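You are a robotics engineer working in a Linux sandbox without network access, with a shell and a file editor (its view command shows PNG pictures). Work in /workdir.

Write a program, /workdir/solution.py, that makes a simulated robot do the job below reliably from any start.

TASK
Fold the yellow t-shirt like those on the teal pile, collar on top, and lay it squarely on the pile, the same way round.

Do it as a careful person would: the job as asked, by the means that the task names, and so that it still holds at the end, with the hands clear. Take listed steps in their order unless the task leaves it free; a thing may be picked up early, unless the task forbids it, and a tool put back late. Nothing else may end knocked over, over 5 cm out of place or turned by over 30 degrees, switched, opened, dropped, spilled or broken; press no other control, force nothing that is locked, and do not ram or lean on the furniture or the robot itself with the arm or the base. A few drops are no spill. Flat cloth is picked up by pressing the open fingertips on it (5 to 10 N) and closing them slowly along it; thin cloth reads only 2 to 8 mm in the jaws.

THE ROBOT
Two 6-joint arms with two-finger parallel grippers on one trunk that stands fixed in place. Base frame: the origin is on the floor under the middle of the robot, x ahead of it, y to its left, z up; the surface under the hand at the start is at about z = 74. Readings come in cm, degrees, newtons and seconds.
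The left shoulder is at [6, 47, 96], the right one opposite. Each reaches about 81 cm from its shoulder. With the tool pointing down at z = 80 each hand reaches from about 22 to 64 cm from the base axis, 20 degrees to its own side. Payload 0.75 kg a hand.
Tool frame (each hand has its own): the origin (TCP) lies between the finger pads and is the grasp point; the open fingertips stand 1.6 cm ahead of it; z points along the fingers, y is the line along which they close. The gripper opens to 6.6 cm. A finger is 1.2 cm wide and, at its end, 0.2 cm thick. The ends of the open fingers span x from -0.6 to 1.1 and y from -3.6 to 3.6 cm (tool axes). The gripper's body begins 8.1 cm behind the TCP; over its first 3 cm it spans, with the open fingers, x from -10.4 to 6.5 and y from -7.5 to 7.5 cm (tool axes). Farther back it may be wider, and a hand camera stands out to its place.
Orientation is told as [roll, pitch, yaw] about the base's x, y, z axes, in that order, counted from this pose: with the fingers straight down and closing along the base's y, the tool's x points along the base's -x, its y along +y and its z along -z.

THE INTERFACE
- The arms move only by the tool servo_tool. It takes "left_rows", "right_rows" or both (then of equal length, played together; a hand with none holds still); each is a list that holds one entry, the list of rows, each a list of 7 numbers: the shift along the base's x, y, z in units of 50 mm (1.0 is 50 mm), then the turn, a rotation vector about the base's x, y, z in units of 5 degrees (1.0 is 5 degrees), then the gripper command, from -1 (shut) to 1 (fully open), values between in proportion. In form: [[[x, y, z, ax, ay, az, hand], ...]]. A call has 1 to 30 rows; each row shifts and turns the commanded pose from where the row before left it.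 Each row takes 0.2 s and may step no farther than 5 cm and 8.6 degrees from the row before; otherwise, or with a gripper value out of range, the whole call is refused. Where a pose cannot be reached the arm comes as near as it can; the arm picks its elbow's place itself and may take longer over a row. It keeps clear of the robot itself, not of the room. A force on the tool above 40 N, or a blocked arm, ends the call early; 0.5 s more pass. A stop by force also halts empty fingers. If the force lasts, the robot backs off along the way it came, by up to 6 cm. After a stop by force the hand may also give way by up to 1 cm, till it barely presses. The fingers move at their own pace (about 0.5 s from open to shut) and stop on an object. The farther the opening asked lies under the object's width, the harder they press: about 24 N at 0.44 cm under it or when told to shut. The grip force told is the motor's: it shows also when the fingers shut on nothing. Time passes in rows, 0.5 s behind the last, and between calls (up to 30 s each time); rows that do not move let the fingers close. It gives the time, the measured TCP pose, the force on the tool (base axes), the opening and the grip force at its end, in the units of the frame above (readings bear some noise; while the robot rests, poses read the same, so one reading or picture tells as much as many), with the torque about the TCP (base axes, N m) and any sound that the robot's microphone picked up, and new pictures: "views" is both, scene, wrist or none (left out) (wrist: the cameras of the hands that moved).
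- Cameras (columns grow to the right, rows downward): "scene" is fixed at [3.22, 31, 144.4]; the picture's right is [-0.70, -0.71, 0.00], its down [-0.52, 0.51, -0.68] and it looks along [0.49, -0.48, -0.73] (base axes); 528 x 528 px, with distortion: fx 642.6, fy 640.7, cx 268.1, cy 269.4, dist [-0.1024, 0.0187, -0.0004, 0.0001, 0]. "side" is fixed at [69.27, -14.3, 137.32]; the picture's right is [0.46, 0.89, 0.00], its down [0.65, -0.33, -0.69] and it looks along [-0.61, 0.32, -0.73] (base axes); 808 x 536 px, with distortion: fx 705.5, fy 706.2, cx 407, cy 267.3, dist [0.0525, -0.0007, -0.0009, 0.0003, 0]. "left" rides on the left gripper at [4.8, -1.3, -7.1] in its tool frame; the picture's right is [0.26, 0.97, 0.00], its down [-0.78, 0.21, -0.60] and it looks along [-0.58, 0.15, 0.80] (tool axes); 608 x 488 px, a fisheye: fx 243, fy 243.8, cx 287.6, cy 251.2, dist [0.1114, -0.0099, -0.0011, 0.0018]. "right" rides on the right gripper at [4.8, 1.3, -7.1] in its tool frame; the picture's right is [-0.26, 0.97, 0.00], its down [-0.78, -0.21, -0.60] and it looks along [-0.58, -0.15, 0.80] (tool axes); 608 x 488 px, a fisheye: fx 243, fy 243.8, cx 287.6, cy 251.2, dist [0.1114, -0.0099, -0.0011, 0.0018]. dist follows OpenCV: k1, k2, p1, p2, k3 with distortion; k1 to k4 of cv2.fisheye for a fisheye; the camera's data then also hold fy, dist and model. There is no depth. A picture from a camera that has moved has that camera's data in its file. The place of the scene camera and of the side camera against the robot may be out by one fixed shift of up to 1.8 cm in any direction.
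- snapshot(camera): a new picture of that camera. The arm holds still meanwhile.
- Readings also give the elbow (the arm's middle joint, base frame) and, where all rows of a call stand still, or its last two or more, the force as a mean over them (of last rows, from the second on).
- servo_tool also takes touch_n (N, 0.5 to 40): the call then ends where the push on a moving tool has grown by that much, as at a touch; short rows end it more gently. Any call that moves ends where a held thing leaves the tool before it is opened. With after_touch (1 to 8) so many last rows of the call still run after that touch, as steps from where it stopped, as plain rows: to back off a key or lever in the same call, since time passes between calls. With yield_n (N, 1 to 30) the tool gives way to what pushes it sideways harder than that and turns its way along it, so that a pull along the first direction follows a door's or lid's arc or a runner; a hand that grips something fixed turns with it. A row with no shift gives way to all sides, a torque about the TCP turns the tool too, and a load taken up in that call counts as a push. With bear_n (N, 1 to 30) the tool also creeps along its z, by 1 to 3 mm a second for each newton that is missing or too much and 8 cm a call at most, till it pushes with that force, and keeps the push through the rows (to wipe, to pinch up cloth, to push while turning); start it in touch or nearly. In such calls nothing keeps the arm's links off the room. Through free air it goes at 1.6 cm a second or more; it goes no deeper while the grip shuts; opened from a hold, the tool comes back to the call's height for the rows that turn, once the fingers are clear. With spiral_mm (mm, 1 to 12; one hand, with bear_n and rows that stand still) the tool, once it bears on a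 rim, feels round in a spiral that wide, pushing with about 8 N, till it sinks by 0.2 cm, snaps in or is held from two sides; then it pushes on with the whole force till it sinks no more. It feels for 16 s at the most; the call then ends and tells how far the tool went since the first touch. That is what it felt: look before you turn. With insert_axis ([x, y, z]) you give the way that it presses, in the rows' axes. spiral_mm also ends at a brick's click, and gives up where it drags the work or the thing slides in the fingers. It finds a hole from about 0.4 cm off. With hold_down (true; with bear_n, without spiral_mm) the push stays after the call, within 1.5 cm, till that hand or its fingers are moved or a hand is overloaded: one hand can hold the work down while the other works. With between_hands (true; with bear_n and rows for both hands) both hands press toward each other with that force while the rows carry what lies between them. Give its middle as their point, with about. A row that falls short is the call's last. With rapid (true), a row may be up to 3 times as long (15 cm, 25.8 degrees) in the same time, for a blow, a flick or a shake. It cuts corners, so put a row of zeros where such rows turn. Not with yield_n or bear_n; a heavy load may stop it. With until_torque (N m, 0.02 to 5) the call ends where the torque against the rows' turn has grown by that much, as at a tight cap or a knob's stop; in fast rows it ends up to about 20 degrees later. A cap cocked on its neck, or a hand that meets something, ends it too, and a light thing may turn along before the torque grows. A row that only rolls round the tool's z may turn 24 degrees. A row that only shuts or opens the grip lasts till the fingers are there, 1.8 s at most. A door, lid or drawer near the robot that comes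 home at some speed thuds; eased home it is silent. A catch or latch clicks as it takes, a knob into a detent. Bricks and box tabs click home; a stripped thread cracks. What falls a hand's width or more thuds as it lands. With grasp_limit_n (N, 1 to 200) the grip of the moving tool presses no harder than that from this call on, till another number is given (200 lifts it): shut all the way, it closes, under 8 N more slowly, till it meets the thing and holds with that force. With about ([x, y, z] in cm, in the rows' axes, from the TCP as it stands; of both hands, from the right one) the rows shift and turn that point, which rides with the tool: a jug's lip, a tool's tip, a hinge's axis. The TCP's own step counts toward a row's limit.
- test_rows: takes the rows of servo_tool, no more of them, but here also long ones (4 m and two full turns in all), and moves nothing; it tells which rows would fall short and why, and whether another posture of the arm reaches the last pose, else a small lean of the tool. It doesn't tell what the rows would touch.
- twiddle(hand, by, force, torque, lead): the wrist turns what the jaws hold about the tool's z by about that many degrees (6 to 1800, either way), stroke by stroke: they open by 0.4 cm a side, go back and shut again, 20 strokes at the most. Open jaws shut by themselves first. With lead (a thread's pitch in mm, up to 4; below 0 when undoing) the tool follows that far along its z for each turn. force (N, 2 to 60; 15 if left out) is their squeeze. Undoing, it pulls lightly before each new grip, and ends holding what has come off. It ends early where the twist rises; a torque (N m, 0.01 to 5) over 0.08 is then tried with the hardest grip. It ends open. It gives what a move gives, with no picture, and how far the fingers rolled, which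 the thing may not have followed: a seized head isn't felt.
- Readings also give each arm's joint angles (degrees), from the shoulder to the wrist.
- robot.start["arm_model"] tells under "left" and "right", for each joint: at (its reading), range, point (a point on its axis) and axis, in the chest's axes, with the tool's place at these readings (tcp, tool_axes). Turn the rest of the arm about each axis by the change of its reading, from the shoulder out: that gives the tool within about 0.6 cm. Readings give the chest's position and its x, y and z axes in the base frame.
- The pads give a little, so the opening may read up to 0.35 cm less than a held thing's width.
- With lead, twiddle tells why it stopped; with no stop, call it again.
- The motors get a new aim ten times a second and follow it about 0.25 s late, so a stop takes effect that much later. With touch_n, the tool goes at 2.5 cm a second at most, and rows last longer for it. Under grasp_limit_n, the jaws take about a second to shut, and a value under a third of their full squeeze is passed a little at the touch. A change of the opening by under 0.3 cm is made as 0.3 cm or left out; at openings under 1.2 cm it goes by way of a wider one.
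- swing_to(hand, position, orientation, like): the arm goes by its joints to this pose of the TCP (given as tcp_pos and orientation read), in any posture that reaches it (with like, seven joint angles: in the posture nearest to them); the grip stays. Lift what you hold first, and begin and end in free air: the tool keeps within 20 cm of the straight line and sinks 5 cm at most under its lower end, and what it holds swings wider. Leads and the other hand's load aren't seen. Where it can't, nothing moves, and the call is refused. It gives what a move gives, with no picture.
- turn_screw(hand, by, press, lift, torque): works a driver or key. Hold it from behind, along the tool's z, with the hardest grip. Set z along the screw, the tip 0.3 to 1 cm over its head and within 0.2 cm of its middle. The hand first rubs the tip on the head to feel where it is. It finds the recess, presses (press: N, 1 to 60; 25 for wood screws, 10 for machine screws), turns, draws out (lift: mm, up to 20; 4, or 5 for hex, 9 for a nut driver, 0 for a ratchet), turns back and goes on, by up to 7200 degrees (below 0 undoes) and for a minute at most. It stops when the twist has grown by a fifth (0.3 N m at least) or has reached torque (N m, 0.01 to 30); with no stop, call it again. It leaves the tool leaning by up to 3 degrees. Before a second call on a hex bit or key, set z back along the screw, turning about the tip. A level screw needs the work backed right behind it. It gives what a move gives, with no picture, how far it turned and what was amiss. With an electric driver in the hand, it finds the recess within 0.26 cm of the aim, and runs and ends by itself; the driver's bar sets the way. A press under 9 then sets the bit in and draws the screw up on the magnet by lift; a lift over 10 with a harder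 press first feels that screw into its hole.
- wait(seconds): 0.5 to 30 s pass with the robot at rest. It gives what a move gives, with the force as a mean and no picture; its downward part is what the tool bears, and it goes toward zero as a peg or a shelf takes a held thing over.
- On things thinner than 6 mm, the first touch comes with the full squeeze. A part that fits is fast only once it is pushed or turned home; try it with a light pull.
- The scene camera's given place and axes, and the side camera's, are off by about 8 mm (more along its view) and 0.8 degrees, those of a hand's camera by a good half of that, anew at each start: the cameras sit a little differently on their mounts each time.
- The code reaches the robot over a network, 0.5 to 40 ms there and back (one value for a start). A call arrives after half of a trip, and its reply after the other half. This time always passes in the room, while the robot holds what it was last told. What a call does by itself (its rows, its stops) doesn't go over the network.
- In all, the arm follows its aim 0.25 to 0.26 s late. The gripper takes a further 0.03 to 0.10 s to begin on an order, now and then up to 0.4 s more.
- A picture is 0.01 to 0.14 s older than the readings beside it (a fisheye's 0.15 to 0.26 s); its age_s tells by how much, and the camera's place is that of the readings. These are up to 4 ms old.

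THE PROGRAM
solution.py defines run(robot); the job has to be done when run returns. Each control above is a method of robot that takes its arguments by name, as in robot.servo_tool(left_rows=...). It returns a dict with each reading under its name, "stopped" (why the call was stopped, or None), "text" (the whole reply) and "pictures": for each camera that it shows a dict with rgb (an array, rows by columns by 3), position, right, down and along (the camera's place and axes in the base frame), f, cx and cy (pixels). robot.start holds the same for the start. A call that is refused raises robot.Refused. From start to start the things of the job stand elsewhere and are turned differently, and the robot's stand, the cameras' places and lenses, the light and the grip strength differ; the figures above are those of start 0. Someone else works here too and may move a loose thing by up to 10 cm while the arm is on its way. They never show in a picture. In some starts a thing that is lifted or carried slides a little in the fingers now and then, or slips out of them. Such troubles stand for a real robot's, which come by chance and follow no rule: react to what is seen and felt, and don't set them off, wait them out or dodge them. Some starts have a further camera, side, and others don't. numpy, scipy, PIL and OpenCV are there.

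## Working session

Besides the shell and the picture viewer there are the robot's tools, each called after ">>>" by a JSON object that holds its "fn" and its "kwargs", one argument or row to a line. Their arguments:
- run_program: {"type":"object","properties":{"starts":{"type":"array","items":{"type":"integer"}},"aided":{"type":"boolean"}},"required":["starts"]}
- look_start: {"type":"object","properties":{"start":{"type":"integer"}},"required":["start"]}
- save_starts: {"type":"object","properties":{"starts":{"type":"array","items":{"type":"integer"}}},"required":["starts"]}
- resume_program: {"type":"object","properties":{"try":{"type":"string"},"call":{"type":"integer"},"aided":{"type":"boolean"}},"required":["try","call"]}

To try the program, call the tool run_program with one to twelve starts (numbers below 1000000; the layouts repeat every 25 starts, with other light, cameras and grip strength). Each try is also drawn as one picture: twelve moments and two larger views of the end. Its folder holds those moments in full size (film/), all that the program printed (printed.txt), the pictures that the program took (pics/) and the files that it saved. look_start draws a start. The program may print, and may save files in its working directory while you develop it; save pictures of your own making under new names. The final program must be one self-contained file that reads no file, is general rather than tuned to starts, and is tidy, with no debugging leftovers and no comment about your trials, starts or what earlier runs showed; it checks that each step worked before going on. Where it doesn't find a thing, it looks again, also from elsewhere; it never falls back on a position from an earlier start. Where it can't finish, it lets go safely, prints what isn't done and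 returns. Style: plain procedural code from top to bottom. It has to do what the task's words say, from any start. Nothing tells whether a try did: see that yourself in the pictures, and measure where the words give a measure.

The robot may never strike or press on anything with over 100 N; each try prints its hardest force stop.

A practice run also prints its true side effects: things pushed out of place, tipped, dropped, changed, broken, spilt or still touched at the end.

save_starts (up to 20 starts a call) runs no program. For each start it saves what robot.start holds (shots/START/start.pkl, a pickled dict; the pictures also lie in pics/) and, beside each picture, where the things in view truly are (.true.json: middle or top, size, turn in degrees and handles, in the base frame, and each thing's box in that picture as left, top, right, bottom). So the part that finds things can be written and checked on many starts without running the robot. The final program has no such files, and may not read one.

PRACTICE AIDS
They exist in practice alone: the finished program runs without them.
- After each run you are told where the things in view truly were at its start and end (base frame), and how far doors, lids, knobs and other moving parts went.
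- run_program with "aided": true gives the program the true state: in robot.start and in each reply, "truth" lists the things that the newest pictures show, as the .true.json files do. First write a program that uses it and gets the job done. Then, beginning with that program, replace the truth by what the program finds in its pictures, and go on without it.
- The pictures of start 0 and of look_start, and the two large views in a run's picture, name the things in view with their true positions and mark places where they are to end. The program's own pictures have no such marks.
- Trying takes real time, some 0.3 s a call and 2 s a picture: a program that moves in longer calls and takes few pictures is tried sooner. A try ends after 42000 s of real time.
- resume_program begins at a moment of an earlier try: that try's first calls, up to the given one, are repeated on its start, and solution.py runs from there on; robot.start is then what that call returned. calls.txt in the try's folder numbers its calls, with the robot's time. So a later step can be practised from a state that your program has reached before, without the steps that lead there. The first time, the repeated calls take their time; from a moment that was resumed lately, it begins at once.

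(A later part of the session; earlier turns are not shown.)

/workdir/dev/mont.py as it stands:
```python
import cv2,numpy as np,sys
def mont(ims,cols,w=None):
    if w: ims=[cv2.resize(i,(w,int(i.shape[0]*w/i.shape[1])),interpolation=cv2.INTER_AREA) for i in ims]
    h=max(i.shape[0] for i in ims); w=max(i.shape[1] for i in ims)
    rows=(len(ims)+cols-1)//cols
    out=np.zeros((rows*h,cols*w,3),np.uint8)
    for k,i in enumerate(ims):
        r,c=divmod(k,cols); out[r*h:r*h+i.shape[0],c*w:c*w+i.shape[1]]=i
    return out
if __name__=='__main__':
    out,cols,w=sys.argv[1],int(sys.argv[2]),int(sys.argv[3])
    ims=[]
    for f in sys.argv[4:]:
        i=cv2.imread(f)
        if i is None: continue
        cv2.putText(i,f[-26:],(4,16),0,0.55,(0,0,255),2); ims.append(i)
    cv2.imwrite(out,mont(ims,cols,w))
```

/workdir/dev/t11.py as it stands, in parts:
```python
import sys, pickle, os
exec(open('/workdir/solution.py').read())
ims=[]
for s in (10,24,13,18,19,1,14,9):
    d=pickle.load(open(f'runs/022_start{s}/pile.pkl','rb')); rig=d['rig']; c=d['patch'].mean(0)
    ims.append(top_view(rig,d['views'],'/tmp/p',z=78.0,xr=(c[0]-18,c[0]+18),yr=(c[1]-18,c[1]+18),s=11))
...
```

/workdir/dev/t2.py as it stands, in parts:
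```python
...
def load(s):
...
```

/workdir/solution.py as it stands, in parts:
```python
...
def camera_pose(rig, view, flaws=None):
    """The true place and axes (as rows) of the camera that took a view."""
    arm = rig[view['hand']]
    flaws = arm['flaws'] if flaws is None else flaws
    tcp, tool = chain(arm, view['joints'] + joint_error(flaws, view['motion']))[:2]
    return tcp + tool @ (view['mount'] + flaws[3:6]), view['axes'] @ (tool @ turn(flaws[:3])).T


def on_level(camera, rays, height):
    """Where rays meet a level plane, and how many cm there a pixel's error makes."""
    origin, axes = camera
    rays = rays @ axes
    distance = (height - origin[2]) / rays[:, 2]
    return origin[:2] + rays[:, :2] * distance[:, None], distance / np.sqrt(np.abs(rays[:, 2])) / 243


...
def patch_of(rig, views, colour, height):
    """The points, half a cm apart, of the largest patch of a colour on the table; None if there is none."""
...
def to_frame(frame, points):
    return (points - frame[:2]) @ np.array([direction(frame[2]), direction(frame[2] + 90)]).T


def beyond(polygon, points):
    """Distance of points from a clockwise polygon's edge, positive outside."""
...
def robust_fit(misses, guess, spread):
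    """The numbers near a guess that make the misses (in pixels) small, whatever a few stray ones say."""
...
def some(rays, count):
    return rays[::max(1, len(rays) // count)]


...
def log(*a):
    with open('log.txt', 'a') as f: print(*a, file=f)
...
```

View /tmp/piles.png

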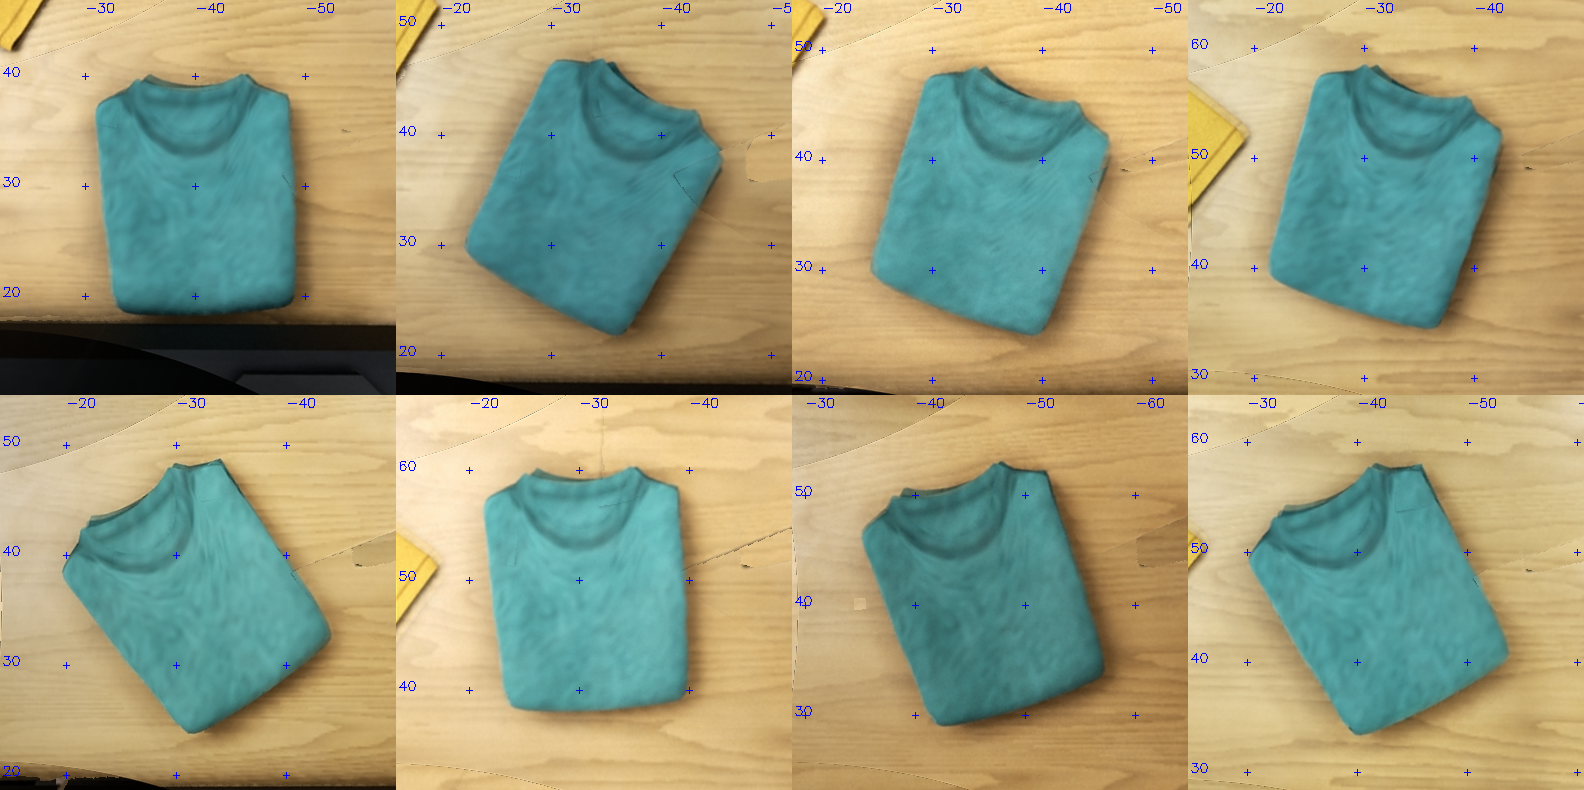

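View /tmp/m.png

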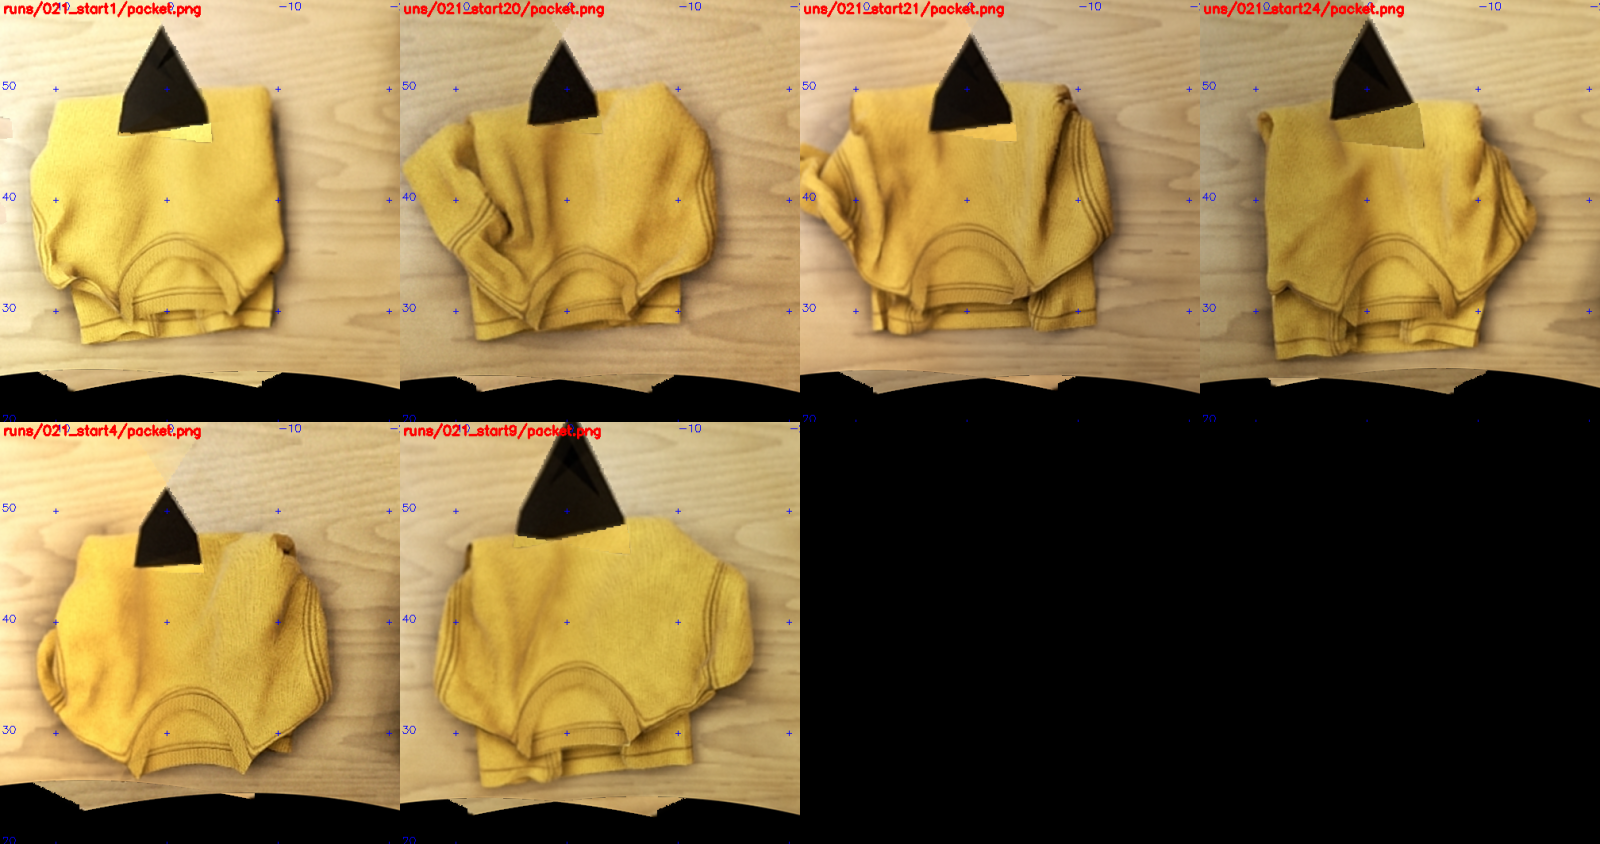

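```bash
cd /workdir && ls runs/010_start20 runs/012_start20 runs/020_start*/ | head -60; for s in 1 20 21 24 4 9; do ls runs/021_start$s/top*.png | tr '\n' ' '; echo; done; python3 dev/mont.py /tmp/m.png 6 260 runs/021_start{1,20,21,24,4,9}/top2.png; cat dev/e4.py | sed -n 1,70p
```

```text
runs/010_start20:
calib.pkl
calls.txt
film
film.png
fold1.pkl
fold2.pkl
log.txt
pics
printed.txt
solution.py
top1.png
top2.png

runs/012_start20:
calls.txt
film
film.png
half.pkl
log.txt
pics
printed.txt
solution.py
top3.png

runs/020_start0/:
calib.pkl
calls.txt
film
film.png
log.txt
one.pkl
pics
printed.txt
solution.py
strip.pkl
top1.png
top2.png

runs/020_start1/:
calib.pkl
calls.txt
film
film.png
log.txt
one.pkl
pics
printed.txt
solution.py
strip.pkl
top1.png
top2.png

runs/020_start20/:
calib.pkl
calls.txt
film
film.png
log.txt
one.pkl
runs/021_start1/top1.png runs/021_start1/top2.png runs/021_start1/top3.png 
runs/021_start20/top1.png runs/021_start20/top2.png runs/021_start20/top3.png 
runs/021_start21/top1.png runs/021_start21/top2.png 
runs/021_start24/top1.png runs/021_start24/top2.png runs/021_start24/top3.png 
runs/021_start4/top1.png runs/021_start4/top2.png 
runs/021_start9/top1.png runs/021_start9/top2.png runs/021_start9/top3.png 
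def pinch(rig, grips, slide, force=7):
    move(rig, {h: [changed(p, z=p[2] + 6), changed(p, z=p[2] + 2.0)] for h, p in grips.items()})
    move(rig, {h: [changed(p, z=p[2] + 0.2)] for h, p in grips.items()}, pace=1.0)
    send(rig, {h: np.array([[0] * 6 + [grip_command(p[6])]] * 5) for h, p in grips.items()}, bear_n=force)
    n = 6
    send(rig, {h: np.array([[*slide[h] / n / 5, 0, 0, 0, 0, grip_command(o)] for o in np.linspace(p[6], 0, n + 1)[1:]] + [[0] * 6 + [-1]]) for h, p in grips.items()}, bear_n=force)
    for h, p in grips.items():
        rig[h]['place'] = changed(p, x=p[0] + slide[h][0], y=p[1] + slide[h][1], opening=0)

# cuff depth, opening, push; hem heading, inset, opening, end lean, push
VARIANTS = {4: ((2.6, 3.6, 3.0), (90, 0.9, 2.4, 45, 0.0)), 20: ((2.9, 3.9, 3.0), (60, 0.9, 2.8, 30, 0.0)),
            21: ((2.9, 3.9, 2.0), (90, 0.6, 2.2, 25, 0.0)), 9: ((2.6, 3.6, 2.0), (50, 0.6, 3.0, 30, 1.5)),
            1: ((2.6, 3.6, 3.0), (70, 0.9, 2.6, 45, 0.0)), 15: ((2.9, 3.9, 3.0), (90, 0.9, 3.0, 45, 1.0))}

def side_fold(rig, frame, half, s, edge, pull, layer):
    (d, op, push), (hh, inset, hop, endlean, hpush) = VARIANTS[variant()]
    same, other = ('right', 'left') if s < 0 else ('left', 'right')
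    a = bearing(half[CUFF_HIGH] - half[CUFF_LOW]); inward = direction(a - 90); m = np.array([1, s])
    mid = (half[CUFF_HIGH] + half[CUFF_LOW]) / 2
    cuff = mid + inward * (d - op / 2); cs = inward * op / 2
    hem = np.array([3, half[HEM][1] - inset])
    hs = direction(hh - 90) * hop / 2
    grips = {same: np.array([*to_table(frame, cuff * m), CLOTH, frame[2] + s * a, 20 * (s > 0), 0, op])}
    while True:
        g = lean_to_reach(rig, other, np.array([*to_table(frame, hem * m), CLOTH, s * hh, 15, 0, hop]))
        if g[0] >= 26.3 + (hh < 85) * (0.8 + max(0, g[4] - 15) * 0.1 * np.cos(np.radians(hh)) * 1.6): break
        hem[0] += 0.1
    grips[other] = g
    slide = {same: to_table(frame, cs * m) - frame[:2], other: to_table(frame, hs * m) - frame[:2]}
    move(rig, {h: [changed(p, z=90)] for h, p in grips.items()})
    pinch(rig, grips, slide); watch(rig, 'closed')
    held = {same: cuff + cs, other: hem + hs}
    fold = edge + 1.4
    def at(h, phi, shift, rise=0.8):
        u, v = held[h]; r = v - fold; f = np.radians(phi)
        xy = to_table(frame, [u, s * (fold + r * np.cos(f))]) + [0, shift]
        z = CLOTH + max(rise * r * np.sin(f), 0) + (1.6 + layer * (h == same)) * min(1, phi / 40)
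        head, lean = grips[h][3:5]; k = np.clip((phi - 30) / 120, 0, 1)
        if h == same: head = frame[2] + s * a * (1 - 2 * k); lean = lean * (1 - k) + 15 * k
        else: head = head + k * 0; lean = lean * (1 - k) + endlean * k
        return np.array([*xy, z, head, lean, 0, 0])
    move(rig, {h: [at(h, 12, 0), at(h, 25, 0)] + [at(h, 25, pull)] * bool(pull) for h in grips}, pace=2.0)
    watch(rig, 'pulled')
    move(rig, {h: [at(h, p, pull) for p in (50, 70, 90, 110, 130, 150)] for h in grips}, pace=2.5)
    move(rig, {h: [at(h, p, pull) for p in (165, 180)] for h in grips}, pace=1.5)
    watch(rig, 'down'); take_view(rig, same); take_view(rig, other)
    fw = {same: np.r_[-s * direction(frame[2] + 90) * push, np.zeros(5)], other: np.r_[-s * direction(frame[2] + 90) * hpush - slide[other] * [1, 0], np.zeros(5)]}
    move(rig, {h: [changed(rig[h]['place'] + fw[h] * k, opening=o) for k, o in ((0.3, 1.3), (0.7, 2.6), (1, 2.6))] + [changed(rig[h]['place'] + fw[h], opening=2.6, z=84)] for h in grips}, pace=3)
    return frame + [0, pull, 0]

def survey(rig):
    return look_from(rig, mirrored(29, 13, 97, 0, -3)) + look_from(rig, mirrored(51, 13, 97, -10, 8))

def run(robot):
    rig = {'robot': Spy(robot), 'now': robot.start, **{h: make_arm(robot.start, h) for h in HANDS}}
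    views = []
    for spot in SURVEY:
        views += look_from(rig, mirrored(*spot))
    frame = rough_shirt_frame(patch_of(rig, views, 'yellow', CLOTH))
    frame, half, miss = calibrate(rig, views, frame)
    log('calib', frame, half[6] / HALF_SHIRT[6], miss)
    save(rig, 'calib', frame=frame, half=half, views=views)
    folds = {}
    for side in (-1, 1):
        pull = -max(3, to_table(frame, [7, 0])[1] - 2.5, to_table(frame, [30, 0])[1] - 5) if side < 0 else 0
        frame = side_fold(rig, frame, half, side, 9.45, pull, 0.7 * (side > 0)); log('expected', frame)
        views = survey(rig); folds[side] = (9.45, 9.45); watch(rig, 'end')
        frame, folds, miss = locate_shirt(rig, views, half, frame, folds); log('FIT', frame, folds, miss)
        top_view(rig, views, f'top{len(folds)}', xr=(14, 72), yr=(-24, 32), s=12, polys=[to_table(frame, folded_outline(half, folds))])
        save(rig, f'fold{len(folds)}', frame=frame, half=half, folds=folds, views=views)
```

View /tmp/m.png

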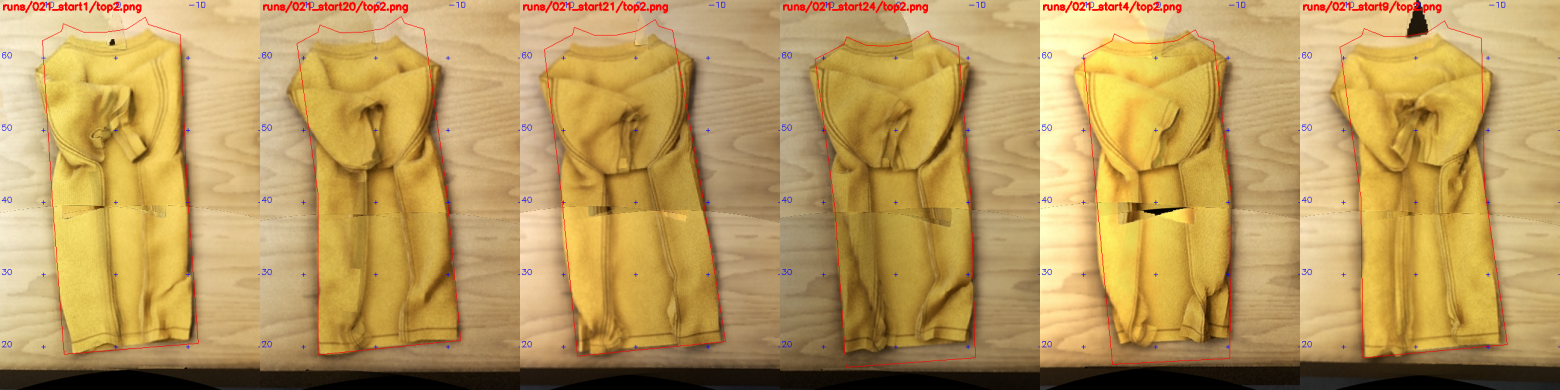

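```bash
cd /workdir && python3 dev/mont.py /tmp/m.png 4 400 runs/010_start20/top2.png runs/012_start20/top3.png runs/010_start4/top2.png runs/010_start21/top2.png runs/010_start9/top2.png runs/010_start1/top2.png runs/020_start1/top2.png runs/020_start20/top2.png; cat dev/e5.py
```

```text
import json
def runno(): return int(os.getcwd().split('/')[-1].split('_')[0])
def true_pile():
    for cam in ('scene', 'right', 'side'):
        try: t = json.load(open(f'/workdir/shots/{variant() % 25}/pics/000_{cam}.true.json'))['things']
        except FileNotFoundError: continue
        for a in t:
            if 'teal' in a['name'] and a['centre'][2] > 76: return np.array([*a['centre'][:2], (a['yaw'] + 180) % 180 - 90])
def pinch(rig, grips, slide, force=7, peek=True):
    move(rig, {h: [changed(p, z=p[2] + 6), changed(p, z=p[2] + 2.0)] for h, p in grips.items()})
    move(rig, {h: [changed(p, z=p[2] + 0.2)] for h, p in grips.items()}, pace=1.0)
    send(rig, {h: np.array([[0] * 6 + [grip_command(p[6])]] * 5) for h, p in grips.items()}, bear_n=force, insert_axis=[0, 0, -1])
    if peek:
        for h in grips: rig['robot'].snapshot(camera=h)
    n = 6
    send(rig, {h: np.array([[*slide[h] / n / 5, 0, 0, 0, 0, grip_command(o)] for o in np.linspace(p[6], 0, n + 1)[1:]] + [[0] * 6 + [-1]]) for h, p in grips.items()}, bear_n=force, insert_axis=[0, 0, -1])
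    if peek:
        for h in grips: rig['robot'].snapshot(camera=h)
    for h, p in grips.items():
        rig[h]['place'] = changed(p, x=p[0] + slide[h][0], y=p[1] + slide[h][1], opening=0)
def both(rig, tag=''):
    for cam in ('scene', 'side'):
        try: r = rig['robot'].snapshot(camera=cam)
        except rig['robot'].Refused: continue
        if cam == 'scene':
          for t in r.get('truth') or []:
            if 'yellow' in t['name']: log('  truth', tag, CALLS[0], {k: v for k, v in t.items() if k not in ('box', 'name', 'corners')})

def run(robot):
    rig, d = restore(robot, '010_start20', 'fold2')
    both(rig, 'start')
    op = 3.0
    grips, slide = {}, {}
    for h, s in SIDE.items():
        n = direction(s * 38)
        edge = np.array([62.9, 3 + s * 8.2])
        grips[h] = lean_to_reach(rig, h, np.array([*(edge - n * (3.6 - op / 2) - 0.5 * direction(-s * 52)), CLOTH, -s * 52, 35, 0, op]))
        slide[h] = -n * op / 2
    move(rig, {h: [changed(p, z=90)] for h, p in grips.items()})
    pinch(rig, grips, slide); both(rig, 'closed')
    if min(rig['now'][h + '_opening'] for h in HANDS) < 0.1: return
    P = {h: rig[h]['place'].copy() for h in HANDS}
    at = lambda x, z, head: {h: changed(P[h], x=x, z=z, heading=-SIDE[h] * head, lean=35) for h in HANDS}
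    def go(*pts, pace=2.5): move(rig, {h: [at(*p)[h] for p in pts] for h in HANDS}, pace=pace)
    go((60, 80, 55), (59, 87, 60), (57, 93, 68)); both(rig, 'up'); take_view(rig, 'left'); take_view(rig, 'right')
    go((47, 93, 90), (38, 86, 108))
    go((32, 80, 115), (28.5, 77, 115), pace=1.5); both(rig, 'down')
    fw = np.r_[-2.0, np.zeros(6)]
    move(rig, {h: [changed(rig[h]['place'] + fw * k, opening=o) for k, o in ((0.3, 1.3), (0.7, 2.6), (1, 2.6))] + [changed(rig[h]['place'] + fw, opening=2.6, z=86)] for h in HANDS}, pace=3)
    views = look_from(rig, mirrored(34, 13, 97, -10, -3)); both(rig, 'end')
    top_view(rig, views, 'top3', xr=(14, 72), yr=(-24, 32), s=12, z=75)
    save(rig, 'half', views=views)
```

View /tmp/m.png

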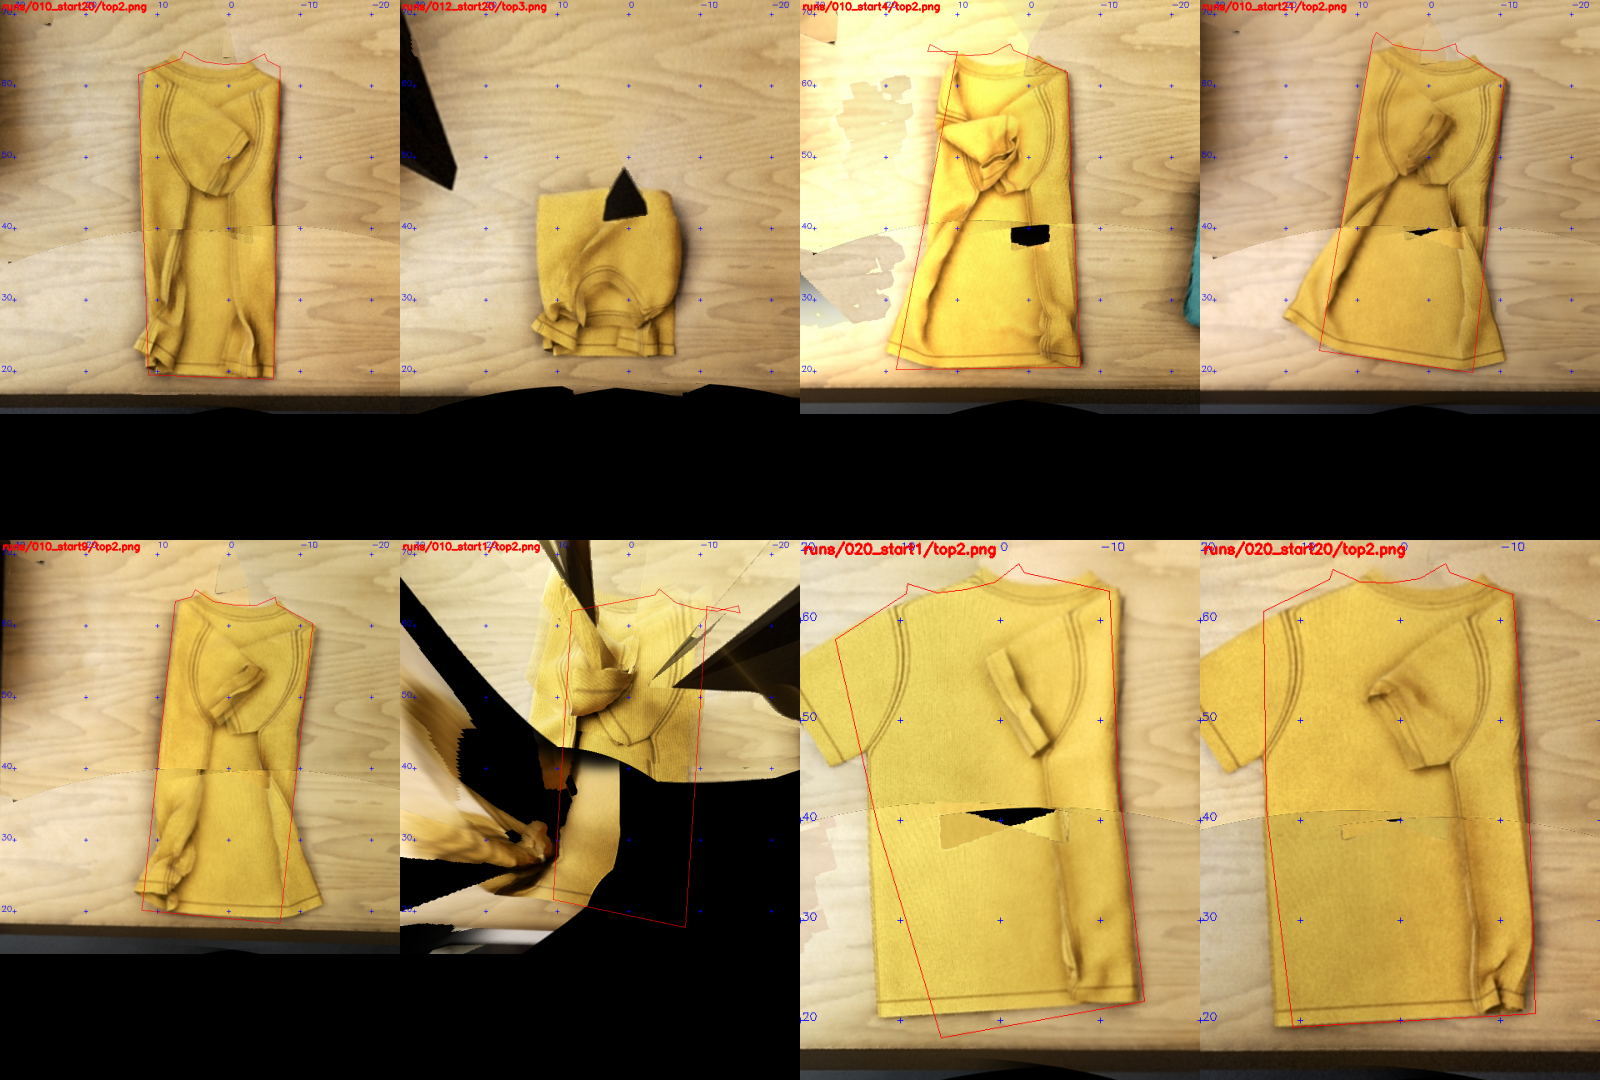

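```bash
cd /workdir
cat > dev/t12.py <<'EOF'
import sys, pickle, os, json
exec(open('/workdir/solution.py').read())
def truth(s):
    out={}
    for cam in ('scene','right','side','left'):
        try: t=json.load(open(f'/workdir/shots/{s}/pics/000_{cam}.true.json'))['things']
        except FileNotFoundError: continue
        for a in t:
            if 'teal' in a['name']: out[a['name']+str(a['centre'][2]>76)]=(a['centre'],(a['yaw']+180)%180-90,a.get('size'))
    return out
def folded_shape(size):
    L,W=size
    half=np.array([[-L/2,W/2-1.2],[-L/2+1,W/2],[L/2-2,W/2],[L/2,W/4],[L/2-1,W/8]])
    return np.r_[half,half[::-1]*[1,-1]]
for s in (10,24,13,15,18,19,1,14,6,11,2,9):
    d=pickle.load(open(f'runs/022_start{s}/pile.pkl','rb')); rig=d['rig']; views=d['views']
    patch=patch_of(rig,views,'teal',77.3)
    (cx,cy),(a,b),ang=cv2.minAreaRect(patch.astype(np.float32))
    if a<b: a,b,ang=b,a,ang+90
    ang=(ang+90)%180-90
    cams=[camera_pose(rig,v) for v in views]; rays=[some(v['teal rays'],150) for v in views]
    def misses(n):
        found=[on_level(c,r,n[5]) for c,r in zip(cams,rays)]
        p,g=(np.concatenate(x) for x in zip(*found))
        return beyond(folded_shape(n[3:5]),to_frame(n,p))/(g+0.1)
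    res=[]
    for flip in (0,180):
        n=robust_fit(misses,np.array([cx,cy,ang+flip,a,b,77.3]),np.array([3,3,5,2,2,1.0]))
        res.append((n,np.log1p(misses(n)**2).mean()))
    T=truth(s); top=[v for k,v in T.items() if k.endswith('True')]; low=[v for k,v in T.items() if k.endswith('False')]
    n=res[0][0]
    print(s,n,round(res[0][1],2),round(res[1][1],2),'err',(to_frame(np.r_[top[0][0][:2],top[0][1]],n[:2]),round(n[2]-top[0][1],1)) if top else None, 'low',(to_frame(np.r_[top[0][0][:2],top[0][1]],np.array(low[0][0][:2])),low[0][1]-top[0][1]) if low and top else None)
print(T)
EOF
python3 dev/t12.py
```

```text
10 [ 29.45 -40.47   3.01  21.81  18.21  76.19] 0.49 0.73 err (array([-0.27, -0.56]), np.float64(1.0)) low (array([ 1.17, -0.74]), -2.0)
24 [ 34.79 -34.1  -27.6   22.57  18.52  76.07] 0.54 0.81 err (array([-0.04, -0.58]), np.float64(0.4)) low (array([ 0.68, -0.43]), -2.0)
13 [ 36.57 -35.49 -18.77  22.34  18.22  76.04] 0.48 0.78 err (array([ 0.51, -0.66]), np.float64(0.2)) low (array([ 0.86, -0.66]), -3.0)
15 [ 36.46 -47.11 -20.02  21.5   17.51  77.72] 0.51 0.78 err (array([ 0.  , -0.43]), np.float64(-0.0)) low (array([ 0.84, -0.55]), -2.0)
18 [ 46.74 -31.9  -17.07  21.82  17.82  76.97] 0.48 0.8 err (array([ 0.17, -0.05]), np.float64(0.9)) low (array([ 0.85, -0.67]), -2.0)
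19 [ 36.59 -31.81  35.16  21.94  17.77  77.02] 0.62 0.89 err (array([ 0.73, -0.52]), np.float64(0.2)) low (array([ 0.75, -1.02]), -3.0)
1 [ 49.29 -31.01   3.93  22.19  18.    76.54] 0.52 0.78 err (array([ 0.08, -0.12]), np.float64(-0.1)) low (array([ 1.35, -0.7 ]), -3.0)
14 [ 41.17 -46.33  18.14  21.94  17.87  77.06] 0.58 0.86 err (array([0.55, 0.53]), np.float64(1.1)) low (array([ 1.24, -0.38]), -3.0)
6 [ 50.56 -36.23 -12.53  21.8   17.72  76.91] 0.56 0.79 err (array([0.19, 0.32]), np.float64(1.5)) low (array([ 0.97, -1.  ]), -3.0)
11 [ 40.48 -29.47  -8.56  22.67  18.42  75.79] 0.76 0.96 err (array([0.48, 0.63]), np.float64(1.4)) low (array([ 1.03, -1.24]), -2.0)
2 [ 39.58 -40.68 -17.99  22.36  18.22  76.13] 0.53 0.79 err None low None
9 [ 46.01 -42.    27.54  22.03  17.92  76.87] 0.55 0.82 err (array([-1.38, -1.07]), np.float64(-1.5)) low (array([ 0.81, -1.02]), -2.0)
{'folded teal t-shirtTrue': ([46.7, -40.4, 77.1], 29.0, [18.9, 22.9, 2.1]), 'folded teal t-shirtFalse': ([47.9, -40.9, 75.0], 27.0, [18.9, 22.9, 2.1])}
```

```bash
cd /workdir && sed -n '/^def run/,$p' dev/e7.py | head -30; sed -n '/^def run/,$p' dev/e8.py; cat > dev/t13.py <<'EOF'
import sys, pickle, os, json
exec(open('/workdir/solution.py').read())
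def lim(rgb):
    image = cv2.GaussianBlur(rgb.astype(np.float32), (0, 0), 1.0) + 3
    red, green, blue = np.moveaxis(np.log(image), 2, 0)
    warm = (image.max(axis=2) > 70) & (red - green > -0.03) & (red - blue > 0.15)
    y = np.clip((2 * green - red - blue) * 200 + 60, 0, 255).astype(np.uint8)
    t=cv2.threshold(y[warm], 0, 255, cv2.THRESH_OTSU)[0]
    return int(t), int(np.median(y[warm&(y<=t)])), int(np.median(y[warm&(y>t)]))
from PIL import Image
for s in (4,20,21,9,1,24):
  for h in ('left','right'):
    fs=sorted(glob.glob(f'runs/021_start{s}/pics/*_{h}.png'))[1:]
    L=np.array([lim(np.array(Image.open(f).convert('RGB'))) for f in fs])
    print(s,h,'lim',L[:,0].min(),L[:,0].max(),'wood',L[:,1].min(),L[:,1].max(),'yel',L[:,2].min(),L[:,2].max())
d=pickle.load(open('runs/022_start1/pile.pkl','rb')); print(d['rig']['right']['range'])
EOF
python3 dev/t13.py
```

```text
def runno(): return int(os.getcwd().split('/')[-1].split('_')[0])
def true_pile():
    for cam in ('scene', 'right', 'side'):
        try: t = json.load(open(f'/workdir/shots/{variant() % 25}/pics/000_{cam}.true.json'))['things']
        except FileNotFoundError: continue
        for a in t:
            if 'teal' in a['name'] and a['centre'][2] > 76: return np.array([*a['centre'][:2], (a['yaw'] + 180) % 180 - 90])
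def pinch(rig, grips, slide, force=7, peek=True):
    move(rig, {h: [changed(p, z=p[2] + 6), changed(p, z=p[2] + 2.0)] for h, p in grips.items()})
    move(rig, {h: [changed(p, z=p[2] + 0.2)] for h, p in grips.items()}, pace=1.0)
    send(rig, {h: np.array([[0] * 6 + [grip_command(p[6])]] * 5) for h, p in grips.items()}, bear_n=force, insert_axis=[0, 0, -1])
    if peek:
        for h in grips: rig['robot'].snapshot(camera=h)
    n = 6
    send(rig, {h: np.array([[*slide[h] / n / 5, 0, 0, 0, 0, grip_command(o)] for o in np.linspace(p[6], 0, n + 1)[1:]] + [[0] * 6 + [-1]]) for h, p in grips.items()}, bear_n=force, insert_axis=[0, 0, -1])
    if peek:
        for h in grips: rig['robot'].snapshot(camera=h)
    for h, p in grips.items():
        rig[h]['place'] = changed(p, x=p[0] + slide[h][0], y=p[1] + slide[h][1], opening=0)
def both(rig, tag=''):
    for cam in ('scene', 'side'):
        try: r = rig['robot'].snapshot(camera=cam)
        except rig['robot'].Refused: continue
        if cam == 'scene':
          for t in r.get('truth') or []:
            if 'yellow' in t['name']: log('  truth', tag, CALLS[0], {k: v for k, v in t.items() if k not in ('box', 'name', 'corners')})
def reach_out(rig, hand, tip, heading, opening=0, least=0):
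    away = bearing(np.array(tip[:2]) - rig[hand]['points'][1, :2])
    for lean in np.arange(least, 55, 0.5):
        R = turn(np.r_[direction(away - 90), 0] * lean) @ turn([0, 0, heading])
def runno(): return int(os.getcwd().split('/')[-1].split('_')[0])
def true_pile():
    for cam in ('scene', 'right', 'side'):
        try: t = json.load(open(f'/workdir/shots/{variant() % 25}/pics/000_{cam}.true.json'))['things']
        except FileNotFoundError: continue
        for a in t:
            if 'teal' in a['name'] and a['centre'][2] > 76: return np.array([*a['centre'][:2], (a['yaw'] + 180) % 180 - 90])
def pinch(rig, grips, slide, force=7, peek=True):
    move(rig, {h: [changed(p, z=p[2] + 6), changed(p, z=p[2] + 2.0)] for h, p in grips.items()})
    move(rig, {h: [changed(p, z=p[2] + 0.2)] for h, p in grips.items()}, pace=1.0)
    send(rig, {h: np.array([[0] * 6 + [grip_command(p[6])]] * 5) for h, p in grips.items()}, bear_n=force, insert_axis=[0, 0, -1])
    if peek:
        for h in grips: rig['robot'].snapshot(camera=h)
    n = 6
    send(rig, {h: np.array([[*slide[h] / n / 5, 0, 0, 0, 0, grip_command(o)] for o in np.linspace(p[6], 0, n + 1)[1:]] + [[0] * 6 + [-1]]) for h, p in grips.items()}, bear_n=force, insert_axis=[0, 0, -1])
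    if peek:
        for h in grips: rig['robot'].snapshot(camera=h)
    for h, p in grips.items():
        rig[h]['place'] = changed(p, x=p[0] + slide[h][0], y=p[1] + slide[h][1], opening=0)
def both(rig, tag=''):
    for cam in ('scene', 'side'):
        try: r = rig['robot'].snapshot(camera=cam)
        except rig['robot'].Refused: continue
        if cam == 'scene':
          for t in r.get('truth') or []:
            if 'yellow' in t['name']: log('  truth', tag, CALLS[0], t['centre'], t['top_z'], t['own_corners'], t['neck'])
          teal = [(t['centre'][:2], t['yaw'] + 90) for t in r.get('truth') or [] if 'teal' in t['name']]
          if teal: log('  teal', teal)
def reach_out(rig, hand, tip, heading, opening=0, least=0):
    away = bearing(np.array(tip[:2]) - rig[hand]['points'][1, :2])
    for lean in np.arange(least, 55, 0.5):
        R = turn(np.r_[direction(away - 90), 0] * lean) @ turn([0, 0, heading])
        a, b, c = Rotation.from_matrix(R).as_euler('ZYX', degrees=True)
        p = np.array([*tip, heading + (a - heading + 180) % 360 - 180, -b, c, opening])
        if stretch(rig, hand, p) <= WRIST_REACH - 0.3: break
    return p
def dubins_right(a0, h0, a1, h1, r0, r1, step=1.0):
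    c0 = a0 + r0 * direction(h0 - 90); c1 = a1 + r1 * direction(h1 - 90); D = np.linalg.norm(c1 - c0)
    hm = bearing(c1 - c0) + np.degrees(np.arcsin((r1 - r0) / D))
    out = [(c0 + r0 * direction(h + 90), h) for h in np.linspace(h0, hm, int(abs(h0 - hm) / 6) + 2)]
    p, q = out[-1][0], c1 + r1 * direction(hm + 90)
    out += [(p + (q - p) * k, hm) for k in np.linspace(0, 1, int(np.linalg.norm(q - p) / 2) + 2)[1:]]
    out += [(c1 + r1 * direction(h + 90), h) for h in np.linspace(hm, h1, int(abs(h1 - hm) / 6) + 2)[1:]]
    return out
BOX = np.array([[1, 1], [1, -1], [-1, -1], [-1, 1]]) * [11.45, 9.45]

def run(robot):
    rig, d = restore(robot, '012_start20', 'half'); CALLS[0] = 104; rig['now'] = robot.start if 'right_joint angles' in robot.start else rig['robot'].wait(seconds=0.5)
    pile = np.array([50.8, -39.5, 21]); h = 'right'
    rig[h]['place'] = np.array([53.1, -14.5, 77.5, -37.5, 0, 0, 0]); rig[h]['trail'] *= 0
    high = {17: 84, 18: 91}.get(runno(), 84)
    L = 17; h1 = pile[2] - 141; hm = pile[2] - 115
    a0 = rig[h]['place'][:2] - L * direction(-50); am = pile[:2] - 31 * direction(hm); h0 = bearing(am - a0)
    def place(a, hd, z): return reach_out(rig, h, [*(a + (L - max(0, z - 80) * 0.35) * direction(hd)), z], hd + 12)
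    legs = [[place(a0 + (am - a0) * k, h0, 77.5) for k in np.linspace(0, 1, 5)] + [place(am, hd, z) for hd, z in zip(np.linspace(h0, hm, 9), np.interp(range(9), [0, 5], [77.5, 82]))]]
    zs = lambda r: np.interp(r, [4, 14, 22, 31], [81, high - 1, high, 82])
    for rs in ((29, 26, 23, 20), (17, 14, 11), (8, 4)):
        legs.append([place(pile[:2] - r * direction(hm), hm, zs(r)) for r in rs])
    legs.append([place(pile[:2] - 4 * direction(hm), hd, 80.5) for hd in np.linspace(hm, h1, 5)])
    for part in legs:
        move(rig, {h: part}, pace=2.2); both(rig, 'drag')
    p = rig[h]['place'].copy()
    move(rig, {h: [changed(p, z=79.5), changed(p, z=79.4, opening=2), changed(p, z=79.5, opening=4), changed(p, opening=4, z=90)]})
    views = look_from(rig, {h: np.array([*pile[:2], 100, pile[2], 0, 0, 6.6])}); both(rig, 'end')
    top_view(rig, views, 'top4', xr=(28, 76), yr=(-64, -14), s=12, z=80, polys=[to_table(pile, BOX)])
4 left lim 148 167 wood 100 127 yel 191 225
4 right lim 136 148 wood 87 103 yel 181 203
20 left lim 134 141 wood 84 102 yel 180 192
20 right lim 130 142 wood 78 98 yel 174 190
21 left lim 120 129 wood 72 90 yel 169 181
21 right lim 124 140 wood 75 92 yel 166 188
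9 left lim 136 146 wood 86 110 yel 187 198
9 right lim 142 154 wood 89 110 yel 182 205
1 left lim 133 143 wood 89 108 yel 170 190
1 right lim 121 147 wood 80 100 yel 156 200
24 left lim 137 147 wood 88 104 yel 184 200
24 right lim 135 150 wood 86 103 yel 179 199
[[-175.  175.]
 [-104.   70.]
 [   2.  178.]
 [-175.  175.]
 [-105.  126.]
 [-175.  175.]]
```

```bash
cd /workdir && sed -n '/^def run(/,$p' dev/e7.py | head -14; grep -E "^#(9[0-9]|10[0-2]) " runs/014_start20/log.txt | cut -c1-150; grep -E "truth|teal" runs/017_start20/log.txt | tail -4 | cut -c1-300; python3 dev/mont.py /tmp/m.png 2 600 runs/017_start20/top4.png $(ls runs/017_start20/pics/*scene.png | tail -1)
```

```text
def run(robot):
    rig, d = restore(robot, '012_start20', 'half')
    pile = np.array([50.8, -39.5, 21]); h = 'right'
    op = 3.6
    g = lean_to_reach(rig, h, np.array([42.6, 10.0, CLOTH + 0.3, 48, 10, 0, op]))
    move(rig, {'left': [np.array([35, 35, 100, 0, 0, 0, 6.6])], h: [changed(g, z=90)]})
    pinch(rig, {h: g}, {h: 0.1 * direction(138)}); both(rig, 'closed')
    p = rig[h]['place'].copy(); L = 18
    end = to_table(pile, [-9.5, -7.5]); h1 = pile[2] - 140
    path = dubins_right(p[:2] - L * direction(42), 42, end - (L + 6) * direction(h1), h1, 8, 8)
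    path += [(path[-1][0] + k * direction(h1), h1) for k in (2, 4, 6)]
    places = []
    for a, hd in path:
        xy = a + L * direction(hd); gap = beyond(BOX, to_frame(pile, xy[None]))[0]
#90 t=83.7 real=8 r n=4 [42.6 10.  76.5 48.  27.5  0.   3.6] d=[-0.05 -0.12  0.28] dR=[ 0.6 -0.2  0.3] F=[-1.4, -0.7, 1.8] o=3.63 g=0.1  
#91 t=84.7 real=27 r n=2 [42.6 10.  74.7 48.  27.5  0.   3.6] d=[0.24 0.15 0.81] dR=[ 0.4 -0.5  0.3] F=[-4.6, -7.3, 7.9] o=3.63 g=0.1  
#92 t=86.2 real=63 r n=5 [42.6 10.  74.7 48.  27.5  0.   3.6] d=[0.28 0.24 0.74] dR=[ 0.6 -0.6  0.4] F=[-5.4, -9.9, 9.6] o=3.63 g=0.0 {'bear_n': 7, 'i
#94 t=93.4 real=230 r n=7 [42.6 10.  74.7 48.  27.5  0.   3.6] d=[0.37 0.47 0.78] dR=[ 1.1 -0.9  0.1] F=[-6.8, -9.5, 10.2] o=0.55 g=4.2 {'bear_n': 7, 
#98 t=95.2 real=269 r n=3 [42.5 10.1 78.  48.  27.5  0.   0. ] d=[-0.59 -0.97 -2.4 ] dR=[-2.4  1.7 -0.4] F=[-0.7, -1.1, -0.9] o=0.22 g=32.7  
#99 t=97.3 real=314 r n=8 [52.2  0.7 77.5  5.6 18.7 15.3  0. ] d=[-0.29  0.16 -0.06] dR=[-0.3 -0.3 -0.4] F=[-1.2, -1.4, -3.0] o=0.22 g=33.0  
#102 t=99.5 real=359 r n=8 [ 53.1 -14.5  77.5 -37.5  -0.    0.    0. ] d=[0.23 0.32 0.31] dR=[-1.  -0.5  0.3] F=[10.0, 6.2, -3.5] o=0.18 g=33.1  
  truth drag 118 [48.3, -40.5, 79.5] 82.3 [[57.6, -28.4, 79.1], [63.1, -41.2, 79.6], [51.3, -40.0, 78.8], [43.9, -42.5, 79.3]] [55.3, -37.7, 79.8]
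  teal [([50.8, -39.5], 21.0), ([52.1, -39.7], 19.0)]
  truth end 123 [48.4, -40.5, 79.5] 82.3 [[57.6, -28.4, 79.1], [63.1, -41.1, 79.6], [51.3, -40.0, 78.8], [43.8, -42.6, 79.3]] [55.3, -37.7, 79.4]
  teal [([50.8, -39.5], 21.0), ([52.1, -39.7], 19.0)]
```

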